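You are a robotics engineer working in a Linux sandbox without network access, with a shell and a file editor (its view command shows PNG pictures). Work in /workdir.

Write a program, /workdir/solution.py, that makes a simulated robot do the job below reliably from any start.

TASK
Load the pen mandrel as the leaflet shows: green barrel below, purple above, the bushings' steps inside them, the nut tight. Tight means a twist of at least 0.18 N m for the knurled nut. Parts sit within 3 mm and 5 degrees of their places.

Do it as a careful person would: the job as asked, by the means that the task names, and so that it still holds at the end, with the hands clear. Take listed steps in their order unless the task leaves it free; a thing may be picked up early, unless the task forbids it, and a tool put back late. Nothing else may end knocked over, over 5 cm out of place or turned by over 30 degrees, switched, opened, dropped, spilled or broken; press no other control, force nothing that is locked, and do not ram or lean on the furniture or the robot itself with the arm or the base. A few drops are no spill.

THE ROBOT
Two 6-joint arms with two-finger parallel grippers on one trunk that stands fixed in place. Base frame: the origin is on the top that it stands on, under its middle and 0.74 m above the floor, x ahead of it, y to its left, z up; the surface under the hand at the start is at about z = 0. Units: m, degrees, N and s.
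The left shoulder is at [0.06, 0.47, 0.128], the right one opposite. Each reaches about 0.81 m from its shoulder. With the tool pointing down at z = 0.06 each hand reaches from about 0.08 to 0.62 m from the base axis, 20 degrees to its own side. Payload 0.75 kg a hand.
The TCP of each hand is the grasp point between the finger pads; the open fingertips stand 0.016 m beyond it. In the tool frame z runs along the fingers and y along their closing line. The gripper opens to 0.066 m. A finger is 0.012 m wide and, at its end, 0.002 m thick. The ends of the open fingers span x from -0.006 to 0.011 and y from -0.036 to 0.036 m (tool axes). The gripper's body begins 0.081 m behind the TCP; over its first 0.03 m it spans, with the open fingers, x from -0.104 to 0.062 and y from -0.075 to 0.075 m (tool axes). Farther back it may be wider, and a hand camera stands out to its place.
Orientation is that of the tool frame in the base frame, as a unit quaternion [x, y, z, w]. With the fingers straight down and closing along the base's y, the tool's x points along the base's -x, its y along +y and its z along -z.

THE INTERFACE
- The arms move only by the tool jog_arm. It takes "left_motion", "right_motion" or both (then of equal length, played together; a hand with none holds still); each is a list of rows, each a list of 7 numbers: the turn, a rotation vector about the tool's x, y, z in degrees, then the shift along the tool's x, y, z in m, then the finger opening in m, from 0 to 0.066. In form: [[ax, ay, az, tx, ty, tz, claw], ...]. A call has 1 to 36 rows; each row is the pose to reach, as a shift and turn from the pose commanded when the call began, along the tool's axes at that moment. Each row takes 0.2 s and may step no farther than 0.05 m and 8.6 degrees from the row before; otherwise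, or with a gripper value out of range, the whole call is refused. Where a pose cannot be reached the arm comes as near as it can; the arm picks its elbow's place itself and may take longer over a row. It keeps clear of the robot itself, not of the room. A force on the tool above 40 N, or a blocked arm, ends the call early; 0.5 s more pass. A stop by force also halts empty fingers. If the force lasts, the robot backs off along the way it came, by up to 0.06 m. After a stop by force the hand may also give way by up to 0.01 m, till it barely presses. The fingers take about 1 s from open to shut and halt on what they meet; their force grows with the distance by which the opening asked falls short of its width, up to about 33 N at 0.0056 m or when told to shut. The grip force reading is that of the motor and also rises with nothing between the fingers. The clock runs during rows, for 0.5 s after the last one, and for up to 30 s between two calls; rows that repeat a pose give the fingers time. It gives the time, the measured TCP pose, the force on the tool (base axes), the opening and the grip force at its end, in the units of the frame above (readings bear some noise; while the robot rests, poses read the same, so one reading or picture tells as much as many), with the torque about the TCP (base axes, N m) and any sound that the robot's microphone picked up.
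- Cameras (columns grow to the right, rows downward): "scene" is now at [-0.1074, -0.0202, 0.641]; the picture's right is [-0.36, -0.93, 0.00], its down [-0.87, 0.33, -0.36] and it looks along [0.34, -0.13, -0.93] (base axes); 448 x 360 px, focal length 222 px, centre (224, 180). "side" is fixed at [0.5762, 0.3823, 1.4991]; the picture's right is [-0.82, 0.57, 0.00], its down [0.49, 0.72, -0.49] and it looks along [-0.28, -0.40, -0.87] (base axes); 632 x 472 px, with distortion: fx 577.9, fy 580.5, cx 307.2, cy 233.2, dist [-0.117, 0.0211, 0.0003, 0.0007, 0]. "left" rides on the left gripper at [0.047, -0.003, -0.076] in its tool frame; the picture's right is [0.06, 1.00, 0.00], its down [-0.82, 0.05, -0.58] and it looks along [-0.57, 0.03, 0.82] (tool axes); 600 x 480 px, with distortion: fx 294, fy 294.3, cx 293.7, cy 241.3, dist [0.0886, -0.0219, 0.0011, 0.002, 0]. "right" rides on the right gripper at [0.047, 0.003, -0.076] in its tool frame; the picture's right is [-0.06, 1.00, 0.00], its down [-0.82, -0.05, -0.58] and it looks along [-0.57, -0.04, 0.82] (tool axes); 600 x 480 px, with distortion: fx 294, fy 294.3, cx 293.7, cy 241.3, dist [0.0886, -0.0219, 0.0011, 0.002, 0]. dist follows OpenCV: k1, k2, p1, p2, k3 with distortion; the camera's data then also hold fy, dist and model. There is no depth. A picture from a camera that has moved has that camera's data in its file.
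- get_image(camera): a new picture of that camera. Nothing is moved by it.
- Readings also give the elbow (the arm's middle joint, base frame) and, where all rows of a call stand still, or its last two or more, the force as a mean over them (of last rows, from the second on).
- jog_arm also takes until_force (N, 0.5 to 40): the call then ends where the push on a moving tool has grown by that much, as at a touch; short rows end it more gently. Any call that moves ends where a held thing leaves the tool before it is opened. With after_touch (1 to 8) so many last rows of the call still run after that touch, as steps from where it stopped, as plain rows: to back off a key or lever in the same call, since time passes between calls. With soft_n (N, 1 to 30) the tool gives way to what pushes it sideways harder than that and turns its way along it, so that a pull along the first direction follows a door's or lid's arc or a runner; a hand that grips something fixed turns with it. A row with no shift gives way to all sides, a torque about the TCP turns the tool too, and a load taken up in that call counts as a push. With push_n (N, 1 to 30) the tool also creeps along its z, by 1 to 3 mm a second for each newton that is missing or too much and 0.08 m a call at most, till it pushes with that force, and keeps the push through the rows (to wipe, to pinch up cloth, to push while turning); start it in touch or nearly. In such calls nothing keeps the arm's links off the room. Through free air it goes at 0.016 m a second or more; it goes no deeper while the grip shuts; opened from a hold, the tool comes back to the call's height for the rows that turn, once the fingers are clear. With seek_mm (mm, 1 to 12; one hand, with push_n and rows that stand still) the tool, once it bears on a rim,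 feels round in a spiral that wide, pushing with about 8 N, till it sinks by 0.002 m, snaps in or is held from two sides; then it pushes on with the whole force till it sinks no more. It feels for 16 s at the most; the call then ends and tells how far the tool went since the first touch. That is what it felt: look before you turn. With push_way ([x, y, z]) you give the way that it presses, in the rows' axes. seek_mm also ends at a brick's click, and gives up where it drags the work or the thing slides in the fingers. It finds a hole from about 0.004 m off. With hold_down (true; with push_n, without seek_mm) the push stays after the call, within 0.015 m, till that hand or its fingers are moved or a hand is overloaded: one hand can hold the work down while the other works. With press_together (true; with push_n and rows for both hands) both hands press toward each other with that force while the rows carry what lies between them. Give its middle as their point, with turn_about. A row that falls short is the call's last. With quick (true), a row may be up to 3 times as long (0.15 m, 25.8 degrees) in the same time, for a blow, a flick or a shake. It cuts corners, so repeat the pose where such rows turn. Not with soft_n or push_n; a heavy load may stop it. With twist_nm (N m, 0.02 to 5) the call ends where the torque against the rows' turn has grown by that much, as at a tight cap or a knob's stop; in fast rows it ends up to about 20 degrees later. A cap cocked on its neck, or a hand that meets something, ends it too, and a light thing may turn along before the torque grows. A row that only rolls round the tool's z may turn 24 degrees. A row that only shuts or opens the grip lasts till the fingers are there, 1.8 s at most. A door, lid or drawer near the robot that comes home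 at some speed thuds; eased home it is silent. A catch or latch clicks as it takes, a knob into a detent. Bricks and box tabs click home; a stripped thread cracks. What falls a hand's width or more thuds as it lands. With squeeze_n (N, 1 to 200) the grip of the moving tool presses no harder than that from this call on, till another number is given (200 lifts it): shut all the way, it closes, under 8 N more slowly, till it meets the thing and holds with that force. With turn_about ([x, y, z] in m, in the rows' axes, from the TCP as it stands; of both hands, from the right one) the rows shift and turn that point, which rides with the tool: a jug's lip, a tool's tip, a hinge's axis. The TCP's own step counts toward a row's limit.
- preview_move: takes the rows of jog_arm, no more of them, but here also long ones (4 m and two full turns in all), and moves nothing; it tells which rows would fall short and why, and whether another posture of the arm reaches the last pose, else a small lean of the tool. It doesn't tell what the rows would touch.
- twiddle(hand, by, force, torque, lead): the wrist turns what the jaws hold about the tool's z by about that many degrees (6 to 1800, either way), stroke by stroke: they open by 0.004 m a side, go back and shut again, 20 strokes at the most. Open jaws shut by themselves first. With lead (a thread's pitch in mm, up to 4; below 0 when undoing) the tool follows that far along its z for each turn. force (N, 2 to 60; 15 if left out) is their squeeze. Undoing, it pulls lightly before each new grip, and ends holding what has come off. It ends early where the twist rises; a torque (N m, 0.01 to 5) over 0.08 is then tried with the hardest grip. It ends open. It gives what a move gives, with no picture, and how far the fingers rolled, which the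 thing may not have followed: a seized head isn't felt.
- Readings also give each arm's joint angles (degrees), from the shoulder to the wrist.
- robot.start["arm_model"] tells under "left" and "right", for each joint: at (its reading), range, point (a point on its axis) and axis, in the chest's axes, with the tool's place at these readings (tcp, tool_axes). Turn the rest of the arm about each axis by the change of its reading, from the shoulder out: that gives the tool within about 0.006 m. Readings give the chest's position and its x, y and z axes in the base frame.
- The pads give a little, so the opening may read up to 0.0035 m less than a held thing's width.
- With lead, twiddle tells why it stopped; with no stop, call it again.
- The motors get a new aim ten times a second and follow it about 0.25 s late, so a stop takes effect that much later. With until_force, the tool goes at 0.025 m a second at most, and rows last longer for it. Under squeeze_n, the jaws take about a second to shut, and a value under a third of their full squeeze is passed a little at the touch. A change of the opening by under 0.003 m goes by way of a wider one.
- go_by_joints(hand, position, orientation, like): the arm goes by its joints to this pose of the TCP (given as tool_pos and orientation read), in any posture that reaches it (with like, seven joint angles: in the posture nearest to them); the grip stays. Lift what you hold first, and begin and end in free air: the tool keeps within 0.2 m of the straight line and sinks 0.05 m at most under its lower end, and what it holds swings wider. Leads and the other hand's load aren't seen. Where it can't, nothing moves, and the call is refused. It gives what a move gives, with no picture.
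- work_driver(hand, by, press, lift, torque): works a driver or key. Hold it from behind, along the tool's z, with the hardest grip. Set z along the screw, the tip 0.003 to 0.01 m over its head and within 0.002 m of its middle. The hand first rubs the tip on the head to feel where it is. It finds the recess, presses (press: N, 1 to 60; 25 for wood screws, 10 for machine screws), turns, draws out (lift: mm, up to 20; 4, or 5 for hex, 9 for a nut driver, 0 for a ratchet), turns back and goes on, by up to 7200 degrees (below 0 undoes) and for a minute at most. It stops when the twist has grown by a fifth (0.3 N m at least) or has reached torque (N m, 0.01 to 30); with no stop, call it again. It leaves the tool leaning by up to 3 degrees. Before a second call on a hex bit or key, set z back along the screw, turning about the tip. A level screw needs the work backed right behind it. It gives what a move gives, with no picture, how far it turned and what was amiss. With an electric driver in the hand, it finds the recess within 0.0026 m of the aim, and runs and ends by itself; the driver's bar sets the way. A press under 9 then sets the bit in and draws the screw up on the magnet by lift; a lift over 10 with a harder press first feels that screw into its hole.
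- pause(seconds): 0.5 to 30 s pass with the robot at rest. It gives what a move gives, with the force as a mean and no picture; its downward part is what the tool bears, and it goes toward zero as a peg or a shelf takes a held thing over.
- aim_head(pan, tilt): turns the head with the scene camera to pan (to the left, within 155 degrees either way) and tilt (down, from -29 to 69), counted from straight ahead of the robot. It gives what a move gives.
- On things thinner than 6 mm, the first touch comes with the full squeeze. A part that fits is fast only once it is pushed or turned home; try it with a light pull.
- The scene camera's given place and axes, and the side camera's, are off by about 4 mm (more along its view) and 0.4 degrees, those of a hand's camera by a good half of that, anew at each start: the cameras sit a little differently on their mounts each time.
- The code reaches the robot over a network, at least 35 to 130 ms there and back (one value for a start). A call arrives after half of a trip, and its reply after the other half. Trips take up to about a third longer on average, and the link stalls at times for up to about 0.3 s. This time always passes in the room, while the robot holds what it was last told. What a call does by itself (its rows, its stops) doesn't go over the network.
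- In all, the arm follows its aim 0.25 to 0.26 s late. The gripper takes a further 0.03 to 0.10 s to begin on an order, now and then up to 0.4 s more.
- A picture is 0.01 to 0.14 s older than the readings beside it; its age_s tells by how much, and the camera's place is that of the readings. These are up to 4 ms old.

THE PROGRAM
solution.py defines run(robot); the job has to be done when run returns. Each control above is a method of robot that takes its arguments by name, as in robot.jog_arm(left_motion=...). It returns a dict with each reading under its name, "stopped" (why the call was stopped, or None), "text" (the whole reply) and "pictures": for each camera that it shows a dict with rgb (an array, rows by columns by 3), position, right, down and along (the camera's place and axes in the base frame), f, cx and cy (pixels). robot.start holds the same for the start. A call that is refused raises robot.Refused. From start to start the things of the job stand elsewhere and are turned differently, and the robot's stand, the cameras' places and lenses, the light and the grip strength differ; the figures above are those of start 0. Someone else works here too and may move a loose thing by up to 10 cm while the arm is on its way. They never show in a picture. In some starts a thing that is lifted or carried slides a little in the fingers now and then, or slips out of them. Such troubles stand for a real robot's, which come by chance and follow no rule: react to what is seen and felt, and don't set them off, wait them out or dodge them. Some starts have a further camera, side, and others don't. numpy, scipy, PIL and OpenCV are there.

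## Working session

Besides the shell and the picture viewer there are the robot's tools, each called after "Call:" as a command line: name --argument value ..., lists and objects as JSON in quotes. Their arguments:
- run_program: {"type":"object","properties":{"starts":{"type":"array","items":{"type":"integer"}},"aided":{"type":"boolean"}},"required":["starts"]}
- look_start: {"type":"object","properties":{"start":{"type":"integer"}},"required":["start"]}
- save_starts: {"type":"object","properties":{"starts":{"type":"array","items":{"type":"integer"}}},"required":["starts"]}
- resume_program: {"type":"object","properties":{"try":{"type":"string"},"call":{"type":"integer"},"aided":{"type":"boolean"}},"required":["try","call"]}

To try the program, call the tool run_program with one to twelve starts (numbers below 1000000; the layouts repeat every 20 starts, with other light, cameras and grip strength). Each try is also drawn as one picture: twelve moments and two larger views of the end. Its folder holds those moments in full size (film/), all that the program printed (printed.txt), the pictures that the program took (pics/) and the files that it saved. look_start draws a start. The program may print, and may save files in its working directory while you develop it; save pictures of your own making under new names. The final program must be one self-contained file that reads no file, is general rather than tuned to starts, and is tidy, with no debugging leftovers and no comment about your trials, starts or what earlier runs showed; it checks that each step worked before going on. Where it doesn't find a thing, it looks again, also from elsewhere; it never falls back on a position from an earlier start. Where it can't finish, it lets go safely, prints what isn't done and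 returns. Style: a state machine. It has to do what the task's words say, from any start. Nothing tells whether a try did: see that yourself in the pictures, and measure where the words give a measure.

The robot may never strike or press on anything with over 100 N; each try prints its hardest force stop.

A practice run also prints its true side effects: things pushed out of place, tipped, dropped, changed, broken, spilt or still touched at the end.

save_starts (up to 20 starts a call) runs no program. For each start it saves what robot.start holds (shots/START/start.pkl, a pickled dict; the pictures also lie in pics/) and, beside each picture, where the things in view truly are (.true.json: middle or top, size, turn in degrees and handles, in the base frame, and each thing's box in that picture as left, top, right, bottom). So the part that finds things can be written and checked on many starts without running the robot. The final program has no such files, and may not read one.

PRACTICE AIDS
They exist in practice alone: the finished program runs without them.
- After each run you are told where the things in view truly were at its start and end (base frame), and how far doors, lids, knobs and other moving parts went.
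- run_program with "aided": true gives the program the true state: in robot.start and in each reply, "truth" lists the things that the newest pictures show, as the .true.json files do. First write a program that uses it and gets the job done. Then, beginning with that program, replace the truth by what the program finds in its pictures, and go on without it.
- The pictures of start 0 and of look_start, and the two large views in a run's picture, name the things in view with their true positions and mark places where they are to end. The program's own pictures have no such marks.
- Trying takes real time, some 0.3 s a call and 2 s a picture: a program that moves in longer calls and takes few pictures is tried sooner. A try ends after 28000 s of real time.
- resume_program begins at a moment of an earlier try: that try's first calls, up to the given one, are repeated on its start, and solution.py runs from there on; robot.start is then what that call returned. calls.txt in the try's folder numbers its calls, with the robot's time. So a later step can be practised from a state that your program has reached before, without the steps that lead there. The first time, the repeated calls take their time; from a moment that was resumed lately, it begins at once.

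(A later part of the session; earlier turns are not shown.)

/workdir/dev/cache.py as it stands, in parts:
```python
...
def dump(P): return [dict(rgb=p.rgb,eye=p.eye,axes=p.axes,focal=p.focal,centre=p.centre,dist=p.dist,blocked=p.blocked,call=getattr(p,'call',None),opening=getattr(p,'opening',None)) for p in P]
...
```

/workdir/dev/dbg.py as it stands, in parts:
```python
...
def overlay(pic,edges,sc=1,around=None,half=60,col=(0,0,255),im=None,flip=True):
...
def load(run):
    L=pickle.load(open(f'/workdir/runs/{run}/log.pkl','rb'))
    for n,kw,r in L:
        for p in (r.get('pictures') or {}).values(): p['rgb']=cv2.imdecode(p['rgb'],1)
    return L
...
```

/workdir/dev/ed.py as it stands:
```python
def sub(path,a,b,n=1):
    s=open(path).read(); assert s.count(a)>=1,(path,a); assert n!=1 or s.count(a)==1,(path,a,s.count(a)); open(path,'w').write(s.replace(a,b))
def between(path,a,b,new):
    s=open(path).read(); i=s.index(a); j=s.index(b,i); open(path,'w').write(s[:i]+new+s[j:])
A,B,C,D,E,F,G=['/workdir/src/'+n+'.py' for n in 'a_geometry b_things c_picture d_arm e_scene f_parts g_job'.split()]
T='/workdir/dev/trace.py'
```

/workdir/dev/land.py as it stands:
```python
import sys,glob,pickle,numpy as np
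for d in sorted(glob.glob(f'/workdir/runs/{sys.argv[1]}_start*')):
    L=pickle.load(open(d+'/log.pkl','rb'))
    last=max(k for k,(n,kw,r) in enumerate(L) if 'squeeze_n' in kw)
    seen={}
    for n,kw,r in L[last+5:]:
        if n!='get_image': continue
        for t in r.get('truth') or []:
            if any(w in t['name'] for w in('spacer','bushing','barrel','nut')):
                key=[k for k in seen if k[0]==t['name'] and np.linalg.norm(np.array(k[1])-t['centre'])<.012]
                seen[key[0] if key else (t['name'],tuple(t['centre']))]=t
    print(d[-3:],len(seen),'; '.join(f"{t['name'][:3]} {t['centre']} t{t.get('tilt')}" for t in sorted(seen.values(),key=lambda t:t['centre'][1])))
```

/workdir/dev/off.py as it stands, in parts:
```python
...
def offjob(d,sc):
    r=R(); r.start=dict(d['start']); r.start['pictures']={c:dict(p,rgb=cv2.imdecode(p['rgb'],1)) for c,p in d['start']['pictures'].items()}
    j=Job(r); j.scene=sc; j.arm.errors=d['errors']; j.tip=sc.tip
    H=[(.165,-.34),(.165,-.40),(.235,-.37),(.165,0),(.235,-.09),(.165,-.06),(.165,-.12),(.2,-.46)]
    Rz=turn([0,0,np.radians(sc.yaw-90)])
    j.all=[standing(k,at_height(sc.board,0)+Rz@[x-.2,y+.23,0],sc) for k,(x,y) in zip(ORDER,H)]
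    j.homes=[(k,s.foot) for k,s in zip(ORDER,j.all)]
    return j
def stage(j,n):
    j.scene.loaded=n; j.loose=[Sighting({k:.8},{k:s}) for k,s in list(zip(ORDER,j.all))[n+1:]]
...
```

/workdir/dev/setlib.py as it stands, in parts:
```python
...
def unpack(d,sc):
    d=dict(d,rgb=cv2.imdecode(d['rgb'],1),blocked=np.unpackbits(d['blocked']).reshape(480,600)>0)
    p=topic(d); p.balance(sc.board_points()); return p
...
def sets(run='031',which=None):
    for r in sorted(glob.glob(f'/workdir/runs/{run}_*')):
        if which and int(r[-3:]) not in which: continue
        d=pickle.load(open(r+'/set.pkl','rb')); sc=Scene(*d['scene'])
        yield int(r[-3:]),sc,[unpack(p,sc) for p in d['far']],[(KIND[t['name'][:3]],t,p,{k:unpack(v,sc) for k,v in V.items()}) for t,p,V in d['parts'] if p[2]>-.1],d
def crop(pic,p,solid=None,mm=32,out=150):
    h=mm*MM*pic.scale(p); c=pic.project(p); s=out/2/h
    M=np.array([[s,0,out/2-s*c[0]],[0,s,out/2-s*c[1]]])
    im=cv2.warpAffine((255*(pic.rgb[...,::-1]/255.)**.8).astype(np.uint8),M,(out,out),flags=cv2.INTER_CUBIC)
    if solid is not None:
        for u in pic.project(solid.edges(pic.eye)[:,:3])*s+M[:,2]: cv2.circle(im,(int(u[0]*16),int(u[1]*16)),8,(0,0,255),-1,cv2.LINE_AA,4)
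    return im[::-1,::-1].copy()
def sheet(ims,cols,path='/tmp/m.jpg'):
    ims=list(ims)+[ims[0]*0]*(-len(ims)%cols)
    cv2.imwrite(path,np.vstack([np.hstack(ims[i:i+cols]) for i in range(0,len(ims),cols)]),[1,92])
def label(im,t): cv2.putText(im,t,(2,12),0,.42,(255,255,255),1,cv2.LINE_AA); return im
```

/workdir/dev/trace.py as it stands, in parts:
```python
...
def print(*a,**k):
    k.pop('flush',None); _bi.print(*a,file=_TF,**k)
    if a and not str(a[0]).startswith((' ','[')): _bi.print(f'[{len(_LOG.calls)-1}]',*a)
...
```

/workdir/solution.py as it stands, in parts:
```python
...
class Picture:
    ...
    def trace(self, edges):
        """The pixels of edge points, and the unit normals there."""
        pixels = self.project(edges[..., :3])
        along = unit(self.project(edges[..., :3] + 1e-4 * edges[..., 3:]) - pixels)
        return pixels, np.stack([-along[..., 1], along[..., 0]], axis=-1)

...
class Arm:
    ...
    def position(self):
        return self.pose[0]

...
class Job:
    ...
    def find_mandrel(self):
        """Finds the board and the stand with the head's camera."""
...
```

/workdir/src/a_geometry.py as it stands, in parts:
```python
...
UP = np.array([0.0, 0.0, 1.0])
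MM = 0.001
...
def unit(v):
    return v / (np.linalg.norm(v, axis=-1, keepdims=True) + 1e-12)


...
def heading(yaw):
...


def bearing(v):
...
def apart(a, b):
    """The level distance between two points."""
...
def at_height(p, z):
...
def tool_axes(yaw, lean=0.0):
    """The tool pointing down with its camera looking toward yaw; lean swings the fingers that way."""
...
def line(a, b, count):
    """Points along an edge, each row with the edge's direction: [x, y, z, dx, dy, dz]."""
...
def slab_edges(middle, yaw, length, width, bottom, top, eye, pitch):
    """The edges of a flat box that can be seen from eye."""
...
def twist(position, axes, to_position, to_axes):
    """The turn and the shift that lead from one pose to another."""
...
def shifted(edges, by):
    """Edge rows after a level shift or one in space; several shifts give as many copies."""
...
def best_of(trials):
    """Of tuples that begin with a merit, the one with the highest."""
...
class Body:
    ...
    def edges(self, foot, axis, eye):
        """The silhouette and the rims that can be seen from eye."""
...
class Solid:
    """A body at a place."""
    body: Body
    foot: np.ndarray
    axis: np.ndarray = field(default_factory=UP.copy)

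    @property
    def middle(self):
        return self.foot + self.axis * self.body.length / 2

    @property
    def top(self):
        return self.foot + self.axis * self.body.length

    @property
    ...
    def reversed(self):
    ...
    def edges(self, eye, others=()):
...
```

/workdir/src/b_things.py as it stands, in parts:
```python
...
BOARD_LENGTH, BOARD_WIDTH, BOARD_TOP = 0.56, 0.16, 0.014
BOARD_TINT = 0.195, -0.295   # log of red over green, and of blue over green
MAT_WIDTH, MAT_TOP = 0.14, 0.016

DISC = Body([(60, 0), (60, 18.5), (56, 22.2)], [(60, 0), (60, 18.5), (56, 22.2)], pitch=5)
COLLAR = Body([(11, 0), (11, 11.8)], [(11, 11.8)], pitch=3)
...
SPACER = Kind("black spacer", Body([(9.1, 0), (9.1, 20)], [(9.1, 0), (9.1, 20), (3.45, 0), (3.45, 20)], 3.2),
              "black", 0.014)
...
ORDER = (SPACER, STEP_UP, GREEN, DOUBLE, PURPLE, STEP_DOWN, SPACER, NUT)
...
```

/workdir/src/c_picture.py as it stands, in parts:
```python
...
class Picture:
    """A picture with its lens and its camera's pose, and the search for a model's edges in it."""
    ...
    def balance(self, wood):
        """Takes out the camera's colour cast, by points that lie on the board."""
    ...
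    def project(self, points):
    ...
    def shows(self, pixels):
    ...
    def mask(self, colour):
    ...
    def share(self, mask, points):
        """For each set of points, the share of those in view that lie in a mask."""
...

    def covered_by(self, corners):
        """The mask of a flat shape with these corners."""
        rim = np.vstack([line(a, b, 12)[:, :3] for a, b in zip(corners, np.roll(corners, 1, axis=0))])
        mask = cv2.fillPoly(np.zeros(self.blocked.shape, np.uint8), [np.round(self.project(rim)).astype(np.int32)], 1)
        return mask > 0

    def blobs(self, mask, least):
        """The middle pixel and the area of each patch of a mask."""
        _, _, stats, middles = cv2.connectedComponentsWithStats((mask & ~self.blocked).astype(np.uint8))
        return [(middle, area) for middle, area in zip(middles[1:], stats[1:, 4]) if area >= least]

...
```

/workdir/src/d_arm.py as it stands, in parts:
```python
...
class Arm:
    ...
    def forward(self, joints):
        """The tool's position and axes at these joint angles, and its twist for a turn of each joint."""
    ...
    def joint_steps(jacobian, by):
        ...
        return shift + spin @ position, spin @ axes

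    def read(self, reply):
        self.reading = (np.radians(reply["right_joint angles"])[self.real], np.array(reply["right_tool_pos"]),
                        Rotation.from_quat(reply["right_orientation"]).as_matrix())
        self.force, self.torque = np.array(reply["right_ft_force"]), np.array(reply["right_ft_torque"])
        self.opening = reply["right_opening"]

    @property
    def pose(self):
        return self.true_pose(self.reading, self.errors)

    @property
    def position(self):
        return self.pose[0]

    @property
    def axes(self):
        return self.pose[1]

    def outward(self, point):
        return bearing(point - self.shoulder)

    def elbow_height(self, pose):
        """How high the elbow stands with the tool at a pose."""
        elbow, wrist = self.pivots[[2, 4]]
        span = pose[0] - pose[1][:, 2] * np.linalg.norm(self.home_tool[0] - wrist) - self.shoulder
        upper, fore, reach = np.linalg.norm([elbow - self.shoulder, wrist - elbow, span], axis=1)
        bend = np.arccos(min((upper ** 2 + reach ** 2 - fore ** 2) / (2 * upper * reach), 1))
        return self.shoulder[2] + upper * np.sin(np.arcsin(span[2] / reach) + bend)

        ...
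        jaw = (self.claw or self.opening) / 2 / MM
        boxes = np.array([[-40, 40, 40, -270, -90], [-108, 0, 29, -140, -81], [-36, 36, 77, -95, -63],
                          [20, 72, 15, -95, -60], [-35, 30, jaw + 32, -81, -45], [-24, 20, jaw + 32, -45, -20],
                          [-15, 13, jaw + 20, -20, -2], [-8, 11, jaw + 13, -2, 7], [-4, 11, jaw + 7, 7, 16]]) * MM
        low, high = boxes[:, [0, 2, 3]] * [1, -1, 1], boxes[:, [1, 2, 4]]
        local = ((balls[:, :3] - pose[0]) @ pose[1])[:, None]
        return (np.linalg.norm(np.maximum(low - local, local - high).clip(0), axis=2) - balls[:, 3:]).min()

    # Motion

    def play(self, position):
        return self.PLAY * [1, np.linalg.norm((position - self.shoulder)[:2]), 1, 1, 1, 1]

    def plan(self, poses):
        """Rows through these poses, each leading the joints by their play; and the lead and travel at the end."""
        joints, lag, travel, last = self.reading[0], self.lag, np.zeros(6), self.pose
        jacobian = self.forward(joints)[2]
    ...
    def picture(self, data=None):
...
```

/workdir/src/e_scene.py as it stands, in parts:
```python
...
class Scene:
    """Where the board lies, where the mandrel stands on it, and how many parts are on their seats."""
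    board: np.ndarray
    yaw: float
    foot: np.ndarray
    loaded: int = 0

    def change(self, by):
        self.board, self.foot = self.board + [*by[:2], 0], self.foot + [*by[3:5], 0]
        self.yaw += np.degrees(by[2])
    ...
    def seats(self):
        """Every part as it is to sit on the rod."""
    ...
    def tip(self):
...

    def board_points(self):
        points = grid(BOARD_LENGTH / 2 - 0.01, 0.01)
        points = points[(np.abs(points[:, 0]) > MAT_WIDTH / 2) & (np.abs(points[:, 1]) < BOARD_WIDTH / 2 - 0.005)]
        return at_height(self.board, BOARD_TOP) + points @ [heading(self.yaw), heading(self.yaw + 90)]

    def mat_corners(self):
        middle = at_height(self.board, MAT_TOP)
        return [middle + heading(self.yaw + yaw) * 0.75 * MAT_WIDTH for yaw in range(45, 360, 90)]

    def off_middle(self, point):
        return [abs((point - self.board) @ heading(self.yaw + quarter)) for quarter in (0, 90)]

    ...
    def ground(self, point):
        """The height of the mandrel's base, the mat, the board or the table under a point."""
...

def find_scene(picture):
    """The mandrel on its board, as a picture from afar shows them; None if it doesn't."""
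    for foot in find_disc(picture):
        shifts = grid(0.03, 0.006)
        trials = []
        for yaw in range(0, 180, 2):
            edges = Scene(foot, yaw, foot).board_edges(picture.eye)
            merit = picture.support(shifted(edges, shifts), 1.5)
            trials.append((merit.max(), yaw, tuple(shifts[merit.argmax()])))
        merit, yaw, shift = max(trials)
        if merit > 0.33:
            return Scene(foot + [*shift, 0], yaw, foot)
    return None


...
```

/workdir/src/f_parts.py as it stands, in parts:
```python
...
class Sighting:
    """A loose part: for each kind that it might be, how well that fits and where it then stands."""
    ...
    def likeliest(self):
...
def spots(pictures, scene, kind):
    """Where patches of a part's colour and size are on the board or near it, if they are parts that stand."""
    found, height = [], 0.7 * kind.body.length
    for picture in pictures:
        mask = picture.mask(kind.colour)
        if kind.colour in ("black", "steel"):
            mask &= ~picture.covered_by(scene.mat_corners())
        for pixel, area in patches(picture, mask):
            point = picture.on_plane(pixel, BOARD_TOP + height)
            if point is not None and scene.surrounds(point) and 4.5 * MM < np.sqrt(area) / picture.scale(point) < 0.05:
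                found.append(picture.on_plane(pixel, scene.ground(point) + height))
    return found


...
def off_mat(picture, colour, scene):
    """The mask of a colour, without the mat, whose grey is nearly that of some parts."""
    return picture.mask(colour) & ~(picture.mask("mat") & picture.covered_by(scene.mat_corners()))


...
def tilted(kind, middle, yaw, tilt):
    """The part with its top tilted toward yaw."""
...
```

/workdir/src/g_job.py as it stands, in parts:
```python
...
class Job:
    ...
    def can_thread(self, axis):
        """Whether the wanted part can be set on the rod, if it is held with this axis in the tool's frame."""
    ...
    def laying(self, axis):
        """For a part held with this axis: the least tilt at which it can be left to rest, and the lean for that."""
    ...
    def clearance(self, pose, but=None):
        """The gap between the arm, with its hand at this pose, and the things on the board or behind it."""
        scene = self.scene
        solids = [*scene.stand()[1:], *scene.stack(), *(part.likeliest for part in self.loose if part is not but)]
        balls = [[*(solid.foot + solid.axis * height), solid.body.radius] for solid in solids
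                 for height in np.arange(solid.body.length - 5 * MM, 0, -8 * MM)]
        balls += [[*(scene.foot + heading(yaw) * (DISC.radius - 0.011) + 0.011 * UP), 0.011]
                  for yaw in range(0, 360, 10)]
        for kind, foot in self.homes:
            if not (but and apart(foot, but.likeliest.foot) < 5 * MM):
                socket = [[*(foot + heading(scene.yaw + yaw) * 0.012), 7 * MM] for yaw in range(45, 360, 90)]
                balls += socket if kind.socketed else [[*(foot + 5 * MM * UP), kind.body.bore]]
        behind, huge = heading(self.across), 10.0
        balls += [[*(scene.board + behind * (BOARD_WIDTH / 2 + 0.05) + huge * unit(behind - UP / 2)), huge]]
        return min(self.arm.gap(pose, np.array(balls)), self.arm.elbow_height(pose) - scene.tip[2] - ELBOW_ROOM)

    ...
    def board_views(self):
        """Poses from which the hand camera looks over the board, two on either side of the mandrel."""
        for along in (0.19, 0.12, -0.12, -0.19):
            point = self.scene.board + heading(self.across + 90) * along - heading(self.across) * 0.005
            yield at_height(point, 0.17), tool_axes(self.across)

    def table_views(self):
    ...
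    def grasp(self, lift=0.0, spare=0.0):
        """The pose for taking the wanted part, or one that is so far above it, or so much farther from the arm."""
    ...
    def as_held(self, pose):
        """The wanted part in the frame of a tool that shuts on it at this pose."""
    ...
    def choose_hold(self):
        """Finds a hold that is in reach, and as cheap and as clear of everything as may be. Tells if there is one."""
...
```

```bash
cd /workdir/dev; cat > p.py <<'E'
from ed import *
between(D,'''    def elbow_height(self, pose):''','''    # Motion''','''    def forearm(self, pose):
        """Points along the forearm, from the wrist to the elbow, with the tool at a pose."""
        upper, fore, hand = np.linalg.norm(np.diff([*self.pivots[[1, 2, 4]], self.home_tool[0]], axis=0), axis=1)
        wrist = pose[0] - pose[1][:, 2] * hand
        reach = np.linalg.norm(wrist - self.shoulder)
        slope = (np.arcsin((wrist - self.shoulder)[2] / reach)
                 + np.arccos(np.clip((upper ** 2 + reach ** 2 - fore ** 2) / (2 * upper * reach), -1, 1)))
        elbow = self.shoulder + upper * (heading(self.outward(wrist)) * np.cos(slope) + UP * np.sin(slope))
        return np.linspace(wrist, elbow, 20)

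    def gap(self, pose, balls):
        """The least distance from the hand at a pose, or its forearm, to these balls: [x, y, z, radius]."""
        jaw = (self.claw or self.opening) / 2 / MM
        boxes = np.array([[-40, 40, 40, -220, -90], [-108, 0, 29, -140, -81], [-36, 36, 77, -95, -63],
                          [20, 72, 15, -95, -60], [-35, 30, jaw + 32, -81, -45], [-24, 20, jaw + 32, -45, -20],
                          [-15, 13, jaw + 20, -20, -2], [-8, 11, jaw + 13, -2, 7], [-4, 11, jaw + 7, 7, 16]]) * MM
        low, high = boxes[:, [0, 2, 3]] * [1, -1, 1], boxes[:, [1, 2, 4]]
        local = ((balls[:, :3] - pose[0]) @ pose[1])[:, None]
        hand = np.linalg.norm(np.maximum(low - local, local - high).clip(0), axis=2)
        forearm = np.linalg.norm(balls[:, None, :3] - self.forearm(pose), axis=2) - 0.045
        return (np.hstack([hand, forearm]) - balls[:, 3:]).min()

''')
sub(G,"self.arm.elbow_height(pose) - scene.tip[2]","self.arm.forearm(pose)[-1, 2] - scene.tip[2]")
E
python p.py
cat > reach.py <<'E'
from off import *
def ik(A,pose,q=None):
    w=A.forearm(pose)[0]; tw=(bearing(pose[1][:,1])-90-A.outward(pose[0])+180)%360-180
    if q is None: q=np.radians([A.outward(w),-10,120,0,70,-tw])
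    for i in range(25):
        p,R,J=A.forward(q); e=twist(p,R,*pose)
        if np.abs(e).max()<1e-3: return q
        q=q+np.clip(A.joint_steps(J,e),-.4,.4)
    return None
def selfgap(A,pose):
    el=A.forearm(pose)[-1]
    balls=[[.06,-.47,z,.062] for z in (0,.02,.04,.06)]+[[.06,-.47,z,.05] for z in (.09,.12)]+[[*p,.022] for p in np.linspace(A.shoulder,el,12)[:8]]
    f=A.forearm; A.forearm=lambda p: np.full((1,3),9.)
    g=A.gap(pose,np.array(balls)); del A.forearm
    return g
LO,HI=np.radians([-175,-104,2,-175,-105,-175]),np.radians([175,70,178,175,126,175])
def reach(A,pose):
    if selfgap(A,pose)<.0: return False
    q=ik(A,pose)
    return q is not None and (q>LO).all() and (q<HI).all()
if __name__=='__main__':
  for s,sc,far,parts,d in sets(which=[211]):
    j=offjob(d,sc); A=j.arm; D=pickle.load(open('/tmp/pv.pkl','rb')); rows=[]
    for p,R,v,w in D[::2]:
        if v=='ok' or 'body' in v:
            A.claw=w or .02; rows.append((selfgap(A,(p,R)),v=='ok',*p))
    r=np.array(rows)
    for lo in np.arange(-.03,.04,.004):
        m=(r[:,0]>=lo)&(r[:,0]<lo+.004); print('%.3f'%lo,m.sum(),r[m,1].mean().round(2) if m.any() else '')
    print(r[(r[:,0]>.03)&(r[:,1]==0)][::3])
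E
python reach.py
```

```text
-0.030 0 
-0.026 6 0.0
-0.022 5 0.0
-0.018 8 0.0
-0.014 19 0.05
-0.010 105 0.02
-0.006 270 0.0
-0.002 385 0.0
0.002 320 0.0
0.006 106 0.01
0.010 70 0.01
0.014 53 0.04
0.018 110 0.14
0.022 211 0.11
0.026 91 0.27
0.030 29 0.52
0.034 17 0.88
0.038 37 0.81
[[ 0.0425  0.      0.1647 -0.3412  0.0328]
 [ 0.2441  0.      0.0796 -0.0698  0.0105]
 [ 0.0408  0.      0.1614 -0.3364  0.0336]
 [ 0.0386  0.      0.1675 -0.3388  0.0336]
 [ 0.2443  0.      0.051  -0.0152  0.0611]
 [ 0.0495  0.      0.1669 -0.3413  0.0345]
 [ 0.0422  0.      0.1632 -0.3443  0.0321]
 [ 0.031   0.      0.2142 -0.4109  0.0355]
 [ 0.0306  0.      0.1784 -0.312   0.0323]
 [ 0.0404  0.      0.1362 -0.2934  0.0318]
 [ 0.0328  0.      0.1644 -0.3424  0.0363]]
```

```bash
cd /workdir/dev; python land.py 030 > /tmp/land.txt; sed -i 's/if selfgap(A,pose)<.0: return False/if selfgap(A,pose)<.031: return False/; s/for z in (.09,.12)\]/for z in (.09,.12)]+[[-.02,-.02,z,.0] for z in np.arange(0,.4,.03)]/' reach.py
cat > hb.py <<'E'
from reach import *
import re,collections
cases=[]
for m in re.finditer(r'(\w\w\w) \[([^\]]*)\] t(\d+)',open('/tmp/land.txt').read()):
    p=np.array(eval(m.group(2))); n={'bla':0 if p[1]<-.2 else 6,'end':1 if p[1]<-.2 else 5,'gre':2,'dou':3,'pur':4,'knu':7}[m.group(1)]
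    cases.append((n,p,int(m.group(3))))
cases+=[(0,np.array([.253,-.311,.023]),90),(0,np.array([.179,-.311,.023]),90),(2,np.array([.313,-.349,.01]),90)]
G=np.random.default_rng(0)
for s,sc,far,parts,d in sets(which=[211]):
    j=offjob(d,sc); A=j.arm; A.in_reach=lambda *ps: reach(A,ps[-1]) and reach(A,ps[-3])
    C=collections.Counter(); t0=time.time()
    for n,p,tilt in cases:
        kind=ORDER[n]; out=[]
        for yaw in (np.arange(0,360,72)+G.integers(72) if tilt%180 else [0]):
            stage(j,n); so=tilted(kind,p+(sc.foot-[.2,-.23,0])*[1,1,0],yaw,tilt)
            if kind.reversible and so.axis[2]<-.1: so=so.reversed()
            pts=[so.foot+so.axis*h for h in np.linspace(.004,kind.body.length-.004,5)]
            if any(apart(q,o.likeliest.foot)<kind.body.radius+o.likeliest.body.radius for o in j.loose for q in pts) or any(apart(q,sc.foot)<.06+kind.body.radius*.8 for q in pts) or len({sc.ground(q)>0 for q in pts})>1: continue
            j.part=Sighting({kind:.7},{kind:so}); j.loose.append(j.part); j.misses=[]
            if j.choose_hold():
                ax=j.as_held(j.grasp()).axis; how='T' if j.can_thread(ax) else 'L%d'%j.laying(ax)[0]
                out.append(f'{how}({j.hold[0]},{j.hold[1]} g{j.clearance(j.grasp(),j.part)*1e3:.0f})')
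            else: how='X'; out.append(f'XXXX{yaw}')
            C[how]+=1 if tilt%180 else 5
        if 'X' in ''.join(out) or len(sys.argv)>1: print(n,p,tilt,*out)
    print(C,time.time()-t0)
E
python hb.py v
```

```text
7 [ 0.217 -0.44   0.027] 90 L0(0,-32 g18) L90(-90,0 g14) L90(-180,0 g13) L0(-180,40 g5) L0(-180,40 g8)
2 [ 0.267 -0.347  0.024] 90 L90(-90,14 g22) T(0,-32 g12)
1 [ 0.211 -0.334  0.022] 90 L90(90,0 g12) L90(-180,14 g10) T(0,-32 g6) L90(90,14 g7) L90(-180,0 g8)
0 [ 0.188 -0.324  0.023] 90 L90(0,27 g8) L90(-180,0 g9) L90(0,14 g5) L90(-180,0 g8) L90(90,14 g7)
3 [ 0.095 -0.134  0.008] 90 T(-180,-32 g47) T(0,-32 g11) T(0,-32 g48) T(0,-32 g27) L90(90,0 g28)
4 [ 0.264 -0.118  0.024] 90 L90(90,0 g21) T(0,-32 g12) L90(-90,0 g22) T(-180,-32 g11)
5 [ 0.166 -0.066  0.034] 180 L90(20,-32 g2)
6 [ 0.263 -0.046  0.023] 90 T(-180,-32 g12) L90(0,0 g23) T(0,-32 g19) T(0,-32 g15) L90(-180,0 g22)
7 [ 0.256 -0.425  0.023] 180 L90(-60,40 g19)
2 [ 0.253 -0.338  0.024] 90 L90(90,0 g18) L90(0,0 g22) T(0,-32 g6) L90(-180,0 g19) T(0,-32 g10)
1 [ 0.222 -0.314  0.022] 90 L90(-90,0 g14) L90(-180,0 g10) L90(90,0 g3) L90(90,0 g6) L90(0,0 g13)
0 [ 0.234 -0.295  0.026] 0 T(-90,-8 g2)
0 [ 0.104 -0.227  0.009] 90 L90(90,-16 g18) T(0,-32 g12) T(0,-32 g25) L90(-90,0 g21) T(-180,-32 g28)
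4 [ 0.292 -0.19   0.018] 60 L90(0,14 g2) T(0,-16 g5) L90(-180,14 g-1)
5 [ 0.157 -0.1    0.022] 90 L90(0,0 g5) L90(-90,0 g3) L90(90,0 g2)
3 [ 0.11  -0.069  0.014] 141 T(-180,14 g21) T(0,27 g12) T(0,0 g23) T(0,27 g13) T(-180,14 g14)
7 [ 0.307 -0.451  0.013] 90 L90(-90,40 g4) L90(-90,27 g8) L90(-180,27 g16) L90(90,27 g11) L90(0,27 g4)
1 [ 0.222 -0.385  0.025] 180 L180(-140,-16 g0)
2 [ 0.311 -0.362  0.027] 180 T(-20,24 g14)
0 [ 0.166 -0.34   0.024] 0 T(0,0 g8)
4 [ 0.204 -0.136  0.024] 90 T(0,-32 g6) T(0,-32 g4) T(-180,-32 g4) L90(-180,0 g7) L90(0,0 g3)
6 [ 0.216 -0.078  0.023] 90 L90(90,0 g8) T(0,-32 g6) T(0,-32 g5) L90(90,0 g6) T(-180,-32 g11)
3 [ 0.124 -0.074  0.022] 90 T(0,-32 g4) L90(90,0 g13)
5 [ 0.233 -0.012  0.022] 90 L90(0,0 g33) L90(0,0 g23) T(0,-32 g18) L90(-180,0 g26) L90(90,0 g25)
7 [ 0.22  -0.478  0.027] 90 L90(-90,0 g15) L90(0,14 g15) L90(-90,0 g10) L90(90,0 g12) L0(-180,40 g20)
2 [ 0.2   -0.35   0.024] 90 L90(-90,-16 g14) T(-180,-32 g12) T(-180,-32 g5) L90(90,14 g11) L90(0,0 g22)
0 [ 0.161 -0.342  0.028] 34 T(0,14 g2) T(0,0 g1) T(0,14 g8) XXXX235 T(0,27 g3)
1 [ 0.319 -0.273  0.008] 90 XXXX58 XXXX130 XXXX202 XXXX274 XXXX346
6 [ 0.221 -0.094  0.023] 90 L90(0,0 g4) L90(-90,0 g2) T(0,-32 g13) L90(90,0 g1) T(-180,-32 g1)
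4 [ 0.333 -0.079  0.01 ] 90 XXXX0 XXXX72 XXXX144 XXXX216 XXXX288
5 [ 0.163 -0.066  0.034] 180 L90(20,-32 g2)
3 [0.124 0.013 0.022] 90 L90(-90,0 g13) L90(-90,0 g15)
7 [ 0.217 -0.462  0.023] 0 T(0,0 g5)
1 [ 0.303 -0.416  0.008] 90 L90(0,40 g6) L90(-90,40 g4) L90(0,-16 g0) XXXX277 L90(-180,-16 g9)
2 [ 0.228 -0.335  0.024] 90 L90(-90,0 g18) T(-180,-32 g14) L90(-90,14 g16) L90(-180,0 g18) L90(0,0 g12)
0 [ 0.319 -0.286  0.009] 90 L90(0,27 g3) XXXX74 XXXX146 XXXX218 XXXX290
3 [ 0.152 -0.153  0.022] 90 L90(0,-16 g4) L90(0,0 g0) T(0,-32 g5) L90(-180,0 g7) L90(90,-16 g4)
4 [ 0.251 -0.135  0.024] 90 L90(0,0 g15) T(0,-32 g14) L90(-90,0 g15) T(-180,-32 g13) L90(90,0 g15)
6 [ 0.165 -0.121  0.024] 0 T(0,0 g28)
5 [ 0.161 -0.084  0.025] 180 L180(20,0 g1)
7 [ 0.213 -0.463  0.023] 0 T(-12,0 g3)
2 [ 0.32  -0.346  0.01 ] 90 XXXX60 XXXX132 L90(-180,40 g2) XXXX276 L90(0,27 g5)
0 [ 0.165 -0.339  0.024] 0 T(0,0 g9)
1 [ 0.217 -0.317  0.022] 90 L90(-90,0 g14) L90(-180,0 g8) L90(90,0 g4) L90(90,0 g5) L90(0,0 g12)
5 [ 0.192 -0.111  0.022] 90 L90(0,0 g13) L90(-90,0 g7) L90(-90,0 g4) L90(-180,0 g9) L90(90,0 g11)
4 [ 0.195 -0.09   0.024] 90 L90(0,14 g5) L90(0,-16 g4) T(-180,-32 g3) L90(-180,0 g8) T(0,-32 g4)
3 [0.092 0.047 0.008] 90 L90(90,0 g16) L90(0,0 g16) T(-180,-32 g12) L90(-90,0 g17) L90(-180,0 g16)
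6 [0.143 0.092 0.01 ] 0 T(0,24 g29)
7 [ 0.222 -0.459  0.023] 0 T(0,0 g12)
2 [ 0.212 -0.321  0.024] 88 L90(0,27 g12) T(-180,-32 g18) L90(90,0 g9) L90(-180,27 g17) L90(0,-16 g15)
1 [ 0.262 -0.311  0.022] 90 L90(90,0 g13) L90(-180,0 g16) L90(-90,14 g6) L90(-180,0 g10) L90(0,0 g8)
0 [ 0.164 -0.293  0.025] 90 L90(0,27 g-1) L90(0,27 g1) L90(-90,27 g3) L90(-90,0 g-1)
5 [ 0.204 -0.153  0.022] 90 T(0,-32 g-2) L90(0,-16 g8) L90(90,27 g4) L90(-180,-16 g6) L90(-90,40 g0)
4 [ 0.24  -0.137  0.024] 90 L90(0,0 g13) T(0,-32 g14) L90(-90,-16 g21) T(-180,-32 g12) T(-180,-32 g10)
6 [ 0.155 -0.086  0.024] 180 T(0,-8 g5)
3 [ 0.096 -0.039  0.008] 90 L90(90,0 g21) L90(0,0 g17) L90(-90,0 g12) T(0,-32 g23) L90(-180,14 g18)
7 [ 0.269 -0.46   0.023] 180 L90(-100,-32 g21)
2 [ 0.264 -0.384  0.024] 90 L90(-90,14 g18) L90(-180,0 g19)
1 [ 0.19  -0.37   0.022] 90 L90(0,0 g9) L90(-90,0 g6) L90(0,0 g6) L90(-90,-32 g12) L90(90,0 g6)
0 [ 0.198 -0.342  0.023] 90 L90(0,27 g10) L90(-90,14 g14) L90(0,0 g15) L90(-90,0 g13) T(-180,-32 g3)
4 [ 0.221 -0.149  0.036] 0 T(10,-8 g15)
6 [ 0.173 -0.137  0.024] 0 T(20,0 g7)
5 [ 0.178 -0.097  0.022] 90 T(0,-32 g3) L90(0,0 g6) L90(-90,0 g5) L90(-180,0 g3) L90(-180,0 g1)
3 [ 0.098 -0.068  0.008] 90 T(-180,-32 g30) L90(-90,0 g20) L90(-180,0 g26) T(-180,-32 g7) L90(90,27 g15)
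0 [ 0.253 -0.311  0.023] 90 L90(0,0 g5) L90(-180,0 g10) L90(90,0 g15) L90(-180,14 g8) L90(90,14 g6)
0 [ 0.179 -0.311  0.023] 90 L90(0,27 g8) L90(0,14 g4) L90(90,0 g8) L90(-180,27 g6) L90(90,27 g15)
2 [ 0.313 -0.349  0.01 ] 90 T(-180,-32 g8) L90(-90,27 g6) L90(-180,27 g9) L90(-180,40 g-1) XXXX306
Counter({'L90': 167, 'T': 116, 'X': 20, 'L180': 10, 'L0': 4}) 59.96416640281677
```

```bash
cd /workdir/dev; cat > lf.py <<'E'
from setlib import *
def find_leaflet(pictures, scene, behind):
    masks = [picture.mask("wood") for picture in pictures]
    def contrast(distance, yaw):
        foot, half = at_height(scene.board + heading(behind) * distance, 0), heading(yaw + 90) * BOARD_LENGTH / 2
        strips = line(foot - half, foot + half, 80)[:, :3] + np.outer([-6, -2, 2, 6], heading(yaw))[:, None] * MM
        return sum(picture.share(mask, strips) @ [1, 1, -1, -1] for picture, mask in zip(pictures, masks)), foot, yaw
    return best_of(contrast(distance, behind + yaw) for distance in np.arange(0.09, 0.2, 0.003) for yaw in range(-20, 21, 2))
ims=[]
for s,sc,far,parts,d in sets():
    t=[t for t in d['start']['truth'] if 'leaflet' in t['name']][0]
    t0=time.time(); c,foot,yaw=find_leaflet(far[-4:],sc,sc.yaw-90 if abs(sc.yaw-90)<45 else sc.yaw+90)
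    print(s,len(far),round(c,2),foot,round(yaw),t['centre'],t['yaw']+90,'dist %.3f'%((t['centre']-foot)@heading(t['yaw']+90)),round(time.time()-t0,1))
    half=heading(yaw+90)*.28; up=unit(UP+heading(yaw)/2)
    e=np.vstack([line(foot-half+up*h,foot+half+up*h,150) for h in (0,.15,.297)])
    if len(ims)<12: ims+=[cv2.resize(overlay(p,e),None,fx=.66,fy=.66) for p in (far[-2],far[-3],far[3])]
sheet(ims,3); print(t)
E
python lf.py
```

```text
208 10 2.8 [ 0.3361 -0.2312  0.    ] -4 [0.421, -0.331, 0.133] -5.0 dist 0.093 0.4
209 10 3.45 [ 0.3215 -0.2359  0.    ] 1 [0.425, -0.275, 0.133] 3.0 dist 0.101 0.4
210 10 2.85 [ 0.3336 -0.2225  0.    ] 9 [0.437, -0.287, 0.133] 7.0 dist 0.095 0.4
211 10 3.6 [ 0.3371 -0.2274  0.    ] -2 [0.423, -0.319, 0.133] -1.0 dist 0.087 0.4
212 10 2.35 [ 0.3342 -0.231   0.    ] 2 [0.432, -0.263, 0.133] 1.0 dist 0.097 0.4
213 10 3.9 [ 0.3284 -0.2263  0.    ] 9 [0.433, -0.316, 0.133] 9.0 dist 0.089 0.4
214 10 4.25 [ 0.3099 -0.2359  0.    ] 3 [0.405, -0.276, 0.133] 4.0 dist 0.092 0.4
215 10 1.45 [ 0.3419 -0.2313  0.    ] 12 [0.442, -0.3, 0.133] -6.0 dist 0.107 0.4
216 10 1.95 [ 0.3453 -0.2257  0.    ] 4 [0.441, -0.316, 0.133] 3.0 dist 0.091 0.4
217 10 1.7 [ 0.3449 -0.2271  0.    ] 16 [0.446, -0.259, 0.133] -1.0 dist 0.102 0.4
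{'name': 'mandrel leaflet', 'centre': [0.446, -0.259, 0.133], 'size': [0.42, 0.193, 0.265], 'yaw': -91.0, 'tilt': 0, 'foot_top_z': [0.0, 0.265]}
```

View /tmp/m.jpg

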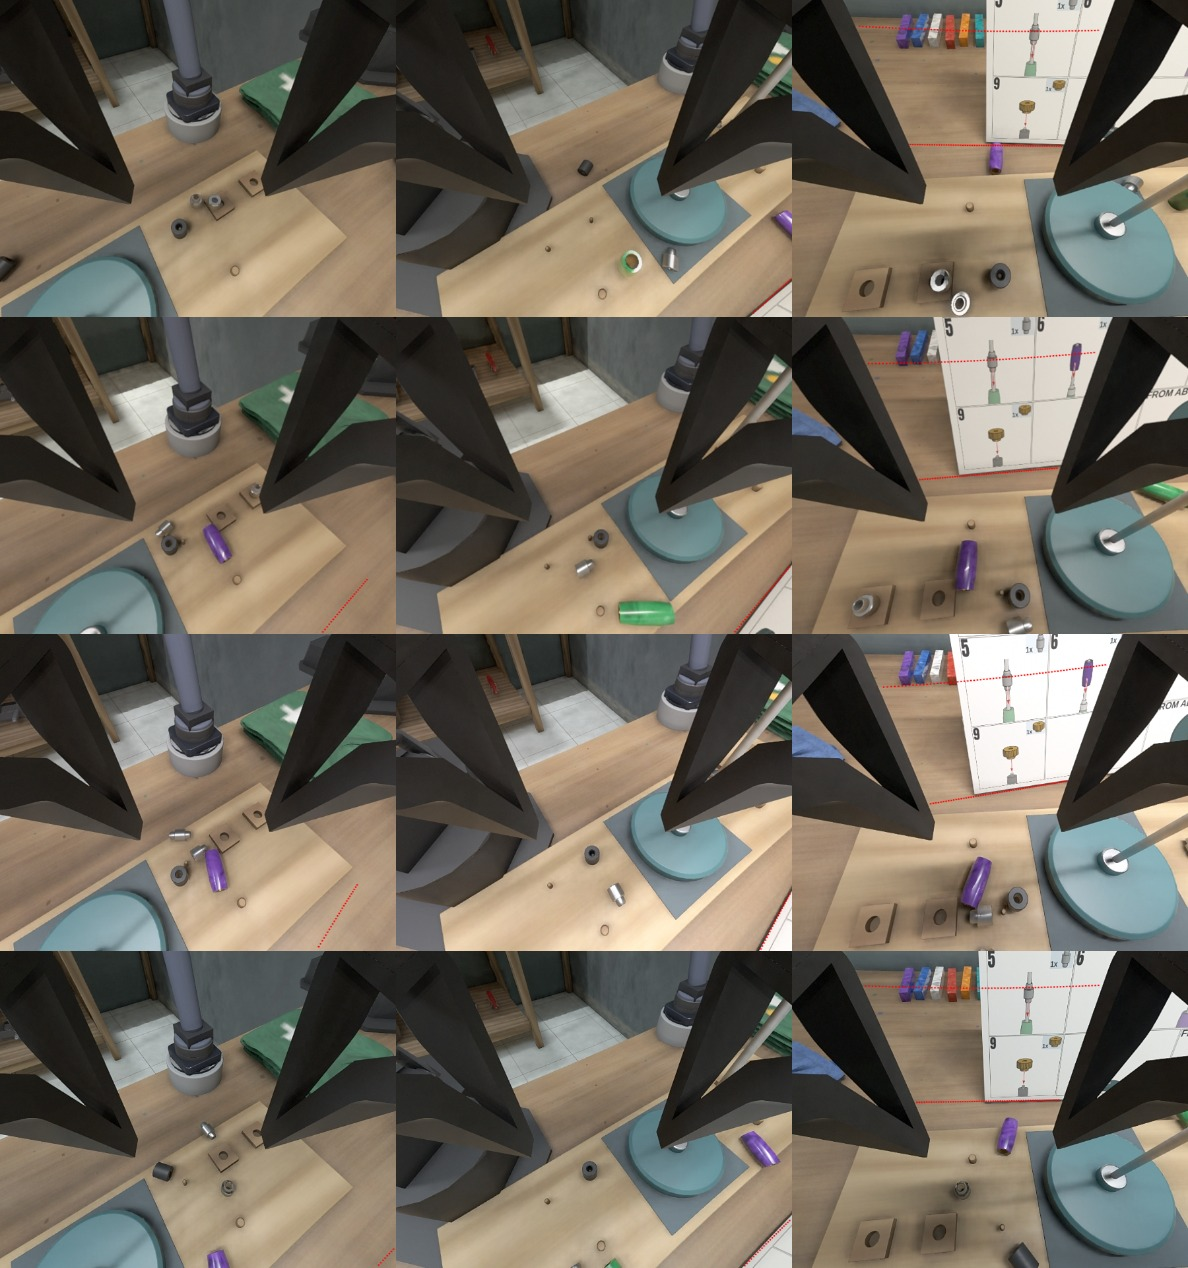

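```bash
cd /workdir/dev; ls ../shots | wc -l; cat > p.py <<'E'
from ed import *
sub(E,'''    foot: np.ndarray
    loaded: int = 0
''','''    foot: np.ndarray
    leaflet: tuple = None   # how far behind the board's middle its lower edge runs, and how askew
    loaded: int = 0
''')
sub(E,'''    def board_points(self):''','''    @property
    def across(self):
        """The heading across the board, away from the robot."""
        return self.yaw + 90 * np.sign(self.board @ heading(self.yaw + 90))

    def behind(self, distance, askew):
        """A point of the table so far behind the board's middle, and a heading that is so far off the way to it."""
        return at_height(self.board + heading(self.across) * distance, 0), self.across + askew

    def board_points(self):''')
sub(E,'''def find_scene(picture):
    """The mandrel on its board, as a picture from afar shows them; None if it doesn't."""
''','''def find_leaflet(picture, scene):
    """Where, behind the board, the table's wood gives way to paper."""
    picture.balance(scene.board_points())
    paper = picture.mask("steel")

    def contrast(place):
        foot, yaw = scene.behind(*place)
        half = heading(yaw + 90) * BOARD_LENGTH / 2
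        strips = shifted(line(foot - half, foot + half, 80), np.outer([-7, -2, 2, 7], heading(yaw)) * MM)
        return picture.share(paper, strips[..., :3]) @ [-1, -1, 1, 1]

    return max(product(np.arange(BOARD_WIDTH / 2 + 0.01, 0.25, 2 * MM), range(-20, 21, 2)), key=contrast)


def find_scene(picture):
    """The mandrel on its board, as a picture from afar shows them; None if it doesn't."""
''')
sub(E,'''            return Scene(foot + [*shift, 0], yaw, foot)
''','''            scene = Scene(foot + [*shift, 0], yaw, foot)
            scene.leaflet = find_leaflet(picture, scene)
            return scene
''')
sub(E,'Where the board lies, where the mandrel stands on it, and how many parts are on their seats.','Where the board, the mandrel and the leaflet are, and how many parts are on their seats.')
between(G,'''    @property
    def across(self):''','''    @property
    def seat(self):''','')
sub(G,'''        behind, huge = heading(self.across), 10.0
        balls += [[*(scene.board + behind * (BOARD_WIDTH / 2 + 0.05) + huge * unit(behind - UP / 2)), huge]]
''','''        (edge, yaw), huge = scene.behind(*scene.leaflet), 10.0
        balls += [[*(edge + huge * unit(heading(yaw) - UP * LEAFLET_SLANT)), huge]]
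''')
sub(G,'''        for along in (0.19, 0.12, -0.12, -0.19):
            point = self.scene.board + heading(self.across + 90) * along - heading(self.across) * 0.005
            yield at_height(point, 0.17), tool_axes(self.across)
''','''        middle, yaw = self.scene.behind(-5 * MM, 0)
        return [(middle + heading(yaw + 90) * along + 0.17 * UP, tool_axes(yaw)) for along in (0.19, 0.12, -0.12, -0.19)]
''')
sub(B,'''MAT_WIDTH, MAT_TOP = 0.14, 0.016
''','''MAT_WIDTH, MAT_TOP = 0.14, 0.016
LEAFLET_SLANT = 0.5          # how far it leans back for each metre of height
''')
E
python p.py; cat > lf.py <<'E'
from setlib import *
import json
for f in sorted(glob.glob('../shots/*/start.pkl')):
    S=pickle.load(open(f,'rb')); T=json.load(open(glob.glob(f[:-9]+'pics/*scene.true.json')[0])); T=T if isinstance(T,list) else T['things']
    t=[t for t in T if 'leaflet' in t['name']][0]; t0=time.time()
    sc=find_scene(Picture(S['pictures']['scene'])); y=t['yaw']+90
    true=((np.array(t['centre'])-[.2,-.23,0])@heading(y)-.0965)/np.cos(np.radians(y))
    print(f[9:-10],'%.3f %.0f err %.1f mm %.0f deg'%(true,y,(sc.leaflet[0]-true)*1e3,sc.leaflet[1]-y),round(time.time()-t0,1))
E
python lf.py
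```

```text
20
0 0.128 -1 err 3.8 mm -1 deg 1.7
1 0.109 -3 err 0.8 mm 1 deg 1.8
10 0.133 7 err 1.2 mm 1 deg 1.9
11 0.128 -1 err 4.0 mm 1 deg 1.9
12 0.135 1 err 5.1 mm 1 deg 1.9
13 0.122 9 err 6.3 mm -3 deg 1.8
14 0.105 4 err 5.0 mm -2 deg 1.7
15 0.152 -6 err -2.3 mm 0 deg 1.7
16 0.140 3 err 4.1 mm -1 deg 1.9
17 0.150 -1 err 4.0 mm 1 deg 1.5
18 0.126 8 err 4.2 mm 0 deg 1.7
19 0.117 -1 err 4.6 mm -1 deg 1.6
2 0.127 -3 err 2.6 mm -1 deg 1.5
3 0.147 -5 err 5.3 mm -1 deg 1.4
4 0.140 -8 err 3.5 mm 0 deg 1.3
5 0.121 8 err 4.8 mm 0 deg 1.2
6 0.149 -7 err 0.8 mm -1 deg 1.1
7 0.123 -1 err 2.8 mm -1 deg 1.1
8 0.133 -5 err 3.0 mm -1 deg 1.0
9 0.126 3 err 2.0 mm 1 deg 1.1
```

```bash
cd /workdir/dev; cat > mk32.py <<'E'
# rebuild the search pictures of runs as a data set
import sys,glob,pickle,re,os,numpy as np,cv2
run=sys.argv[1]; os.chdir('/tmp'); out=[]
for r in sorted(glob.glob(f'/workdir/runs/{run}_*')):
    g={'__name__':'__main__'}; exec(open(r+'/solution.py').read().split('# ---- dev tracing')[0],g)
    L=pickle.load(open(r+'/log.pkl','rb')); print(r,[x[2]['refused'][:80] for x in L if 'refused' in x[2]])
    def dec(x):
        n,kw,rep=x; rep=dict(rep)
        if rep.get('pictures'): rep['pictures']={c:dict(p,rgb=cv2.imdecode(p['rgb'],1)) for c,p in rep['pictures'].items()}
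        return n,kw,rep
    class R: Refused=KeyError; start=None
    j=g['Job'](g['_Log'](R,[dec(x) for x in L[:60]])); j.find_mandrel()(); A=j.arm
    T=re.findall(r'^\[(\d+)\] t=\S+ (\w+) (.*)$',open(r+'/trace.txt').read(),re.M); n=0; done=set()
    for i,(c,st,name) in enumerate(T):
        if st=='check' and T[i+1][1]=='choose': n+=1
        if st!='search' or n in done: continue
        done.add(n); P=[]; k=int(c); seen={}; low=0
        while low<4 and k<int(T[i+1][0]):
            k+=1; nm,kw,rep=dec(L[k])
            if 'right_tool_pos' in rep: A.read(rep)
            if nm=='get_image':
                p=A.picture(rep['pictures']['right']); low+=A.position[2]<.2
                P.append(dict(rgb=L[k][2]['pictures']['right']['rgb'],eye=p.eye,axes=p.axes,focal=p.focal,centre=p.centre,dist=p.dist,blocked=np.packbits(p.blocked)))
                for t in rep.get('truth') or []:
                    if name.split()[-2] in t['name'] and 'shirt' not in t['name'] and t['centre'][2]<.058: seen[tuple(np.round(t['centre'],2))]=t
        sc=j.scene; out.append(dict(s=int(r[-3:]),n=n,P=P,scene=(sc.board,sc.yaw,sc.foot),homes=[f for k,f in j.homes],true=list(seen.values())))
        print(n,len(P),[(t['centre'],t['tilt']) for t in seen.values()])
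pickle.dump(out,open(f'/workdir/dev/search{run}.pkl','wb'))
E
python mk32.py 032
```

```text
/workdir/runs/032_start218 []
1 24 [([0.217, -0.338, 0.022], 90), ([0.165, -0.06, 0.027], 180)]
/workdir/runs/032_start219 []
1 24 [([0.165, -0.06, 0.027], 180), ([0.305, -0.062, 0.011], 0)]
4 24 [([0.195, -0.138, 0.024], 90)]
5 24 [([0.167, -0.099, 0.022], 90)]
/workdir/runs/032_start220 []
0 24 [([0.165, -0.12, 0.024], 0), ([0.224, -0.338, 0.023], 90)]
1 24 [([0.225, -0.324, 0.022], 90), ([0.165, -0.06, 0.027], 180)]
/workdir/runs/032_start221 []
0 24 [([0.179, -0.311, 0.023], 90), ([0.165, -0.12, 0.024], 0)]
2 24 [([0.219, -0.422, 0.024], 90)]
4 24 [([0.223, -0.043, 0.024], 90)]
6 24 [([0.179, -0.311, 0.023], 90)]
/workdir/runs/032_start222 []
0 24 [([0.165, -0.12, 0.024], 0), ([0.24, -0.311, 0.024], 0)]
4 24 [([0.236, -0.209, 0.048], 90)]
5 24 [([0.163, -0.075, 0.034], 180)]
6 24 [([0.217, -0.086, 0.023], 90)]
/workdir/runs/032_start223 []
2 24 [([0.313, -0.349, 0.01], 90)]
```

```bash
cd /workdir/dev; cat > p.py <<'E'
from ed import *
between(C,'''    def covered_by(self, corners):''','''    def blobs(''','''    def covered_by(self, edges):
        """The mask of a convex shape with these edges."""
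        hull = cv2.convexHull(np.round(self.project(edges[:, :3])).astype(np.int32))
        return cv2.fillConvexPoly(np.zeros(self.blocked.shape, np.uint8), hull, 1) > 0

''')
between(E,'''    def mat_corners(self):''','''    def off_middle(''','''    def round_mat(self, eye):
        """Edges that run closely round the mat."""
        return slab_edges(self.board, self.yaw, *[MAT_WIDTH + 8 * MM] * 2, MAT_TOP, MAT_TOP, eye, 4 * MM)

''')
sub(F,'mask &= ~picture.covered_by(scene.mat_corners())','mask &= ~picture.covered_by(scene.round_mat(picture.eye))')
sub(F,'picture.covered_by(scene.mat_corners()))','picture.covered_by(scene.round_mat(picture.eye)))')
E
python p.py; cat > ss.py <<'E'
from setlib import *
def cases(run='032'):
    for d in pickle.load(open(f'search{run}.pkl','rb')):
        sc=Scene(*d['scene']); sc.loaded=n=d['n']; P=[unpack(p,sc) for p in d['P']]
        H=list(zip(ORDER,d['homes'])); 
        known=[Solid(k.body,f) for k,f in H[n+1:] if k is not ORDER[n]]
        for i,(k,f) in enumerate(H):
            if k is SPACER and ORDER[n] is not SPACER and n<6 and f[1]>-.2: known=[s for s in known if s.body is not SPACER.body]+[Solid(k.body,f)]
        off=(sc.foot-[.2,-.23,0])*[1,1,0]
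        yield d['s'],ORDER[n],sc,P,known,[np.array(t['centre'])+off for t in d['true']]
if __name__=='__main__':
  ims=[]
  for s,kind,sc,P,known,true in cases():
    if kind.colour in('steel','black') and len(ims)<24:
        for p in sorted([p for p in P if p.shows(p.project(sc.foot))],key=lambda p:p.eye[2])[:1]:
            m=off_mat(p,kind.colour,sc); a=crop(p,sc.foot,None,150,330)
            m=ndimage.binary_opening(ndimage.binary_closing(m, iterations=2))
            p.rgb=p.rgb.copy(); p.rgb[m&~p.blocked]=255,0,0; ims+=[label(a,f'{s} {kind.name}'),crop(p,sc.foot,None,150,330)]
  sheet(ims[:16],4)
E
python ss.py
```

```text
(no output)
```

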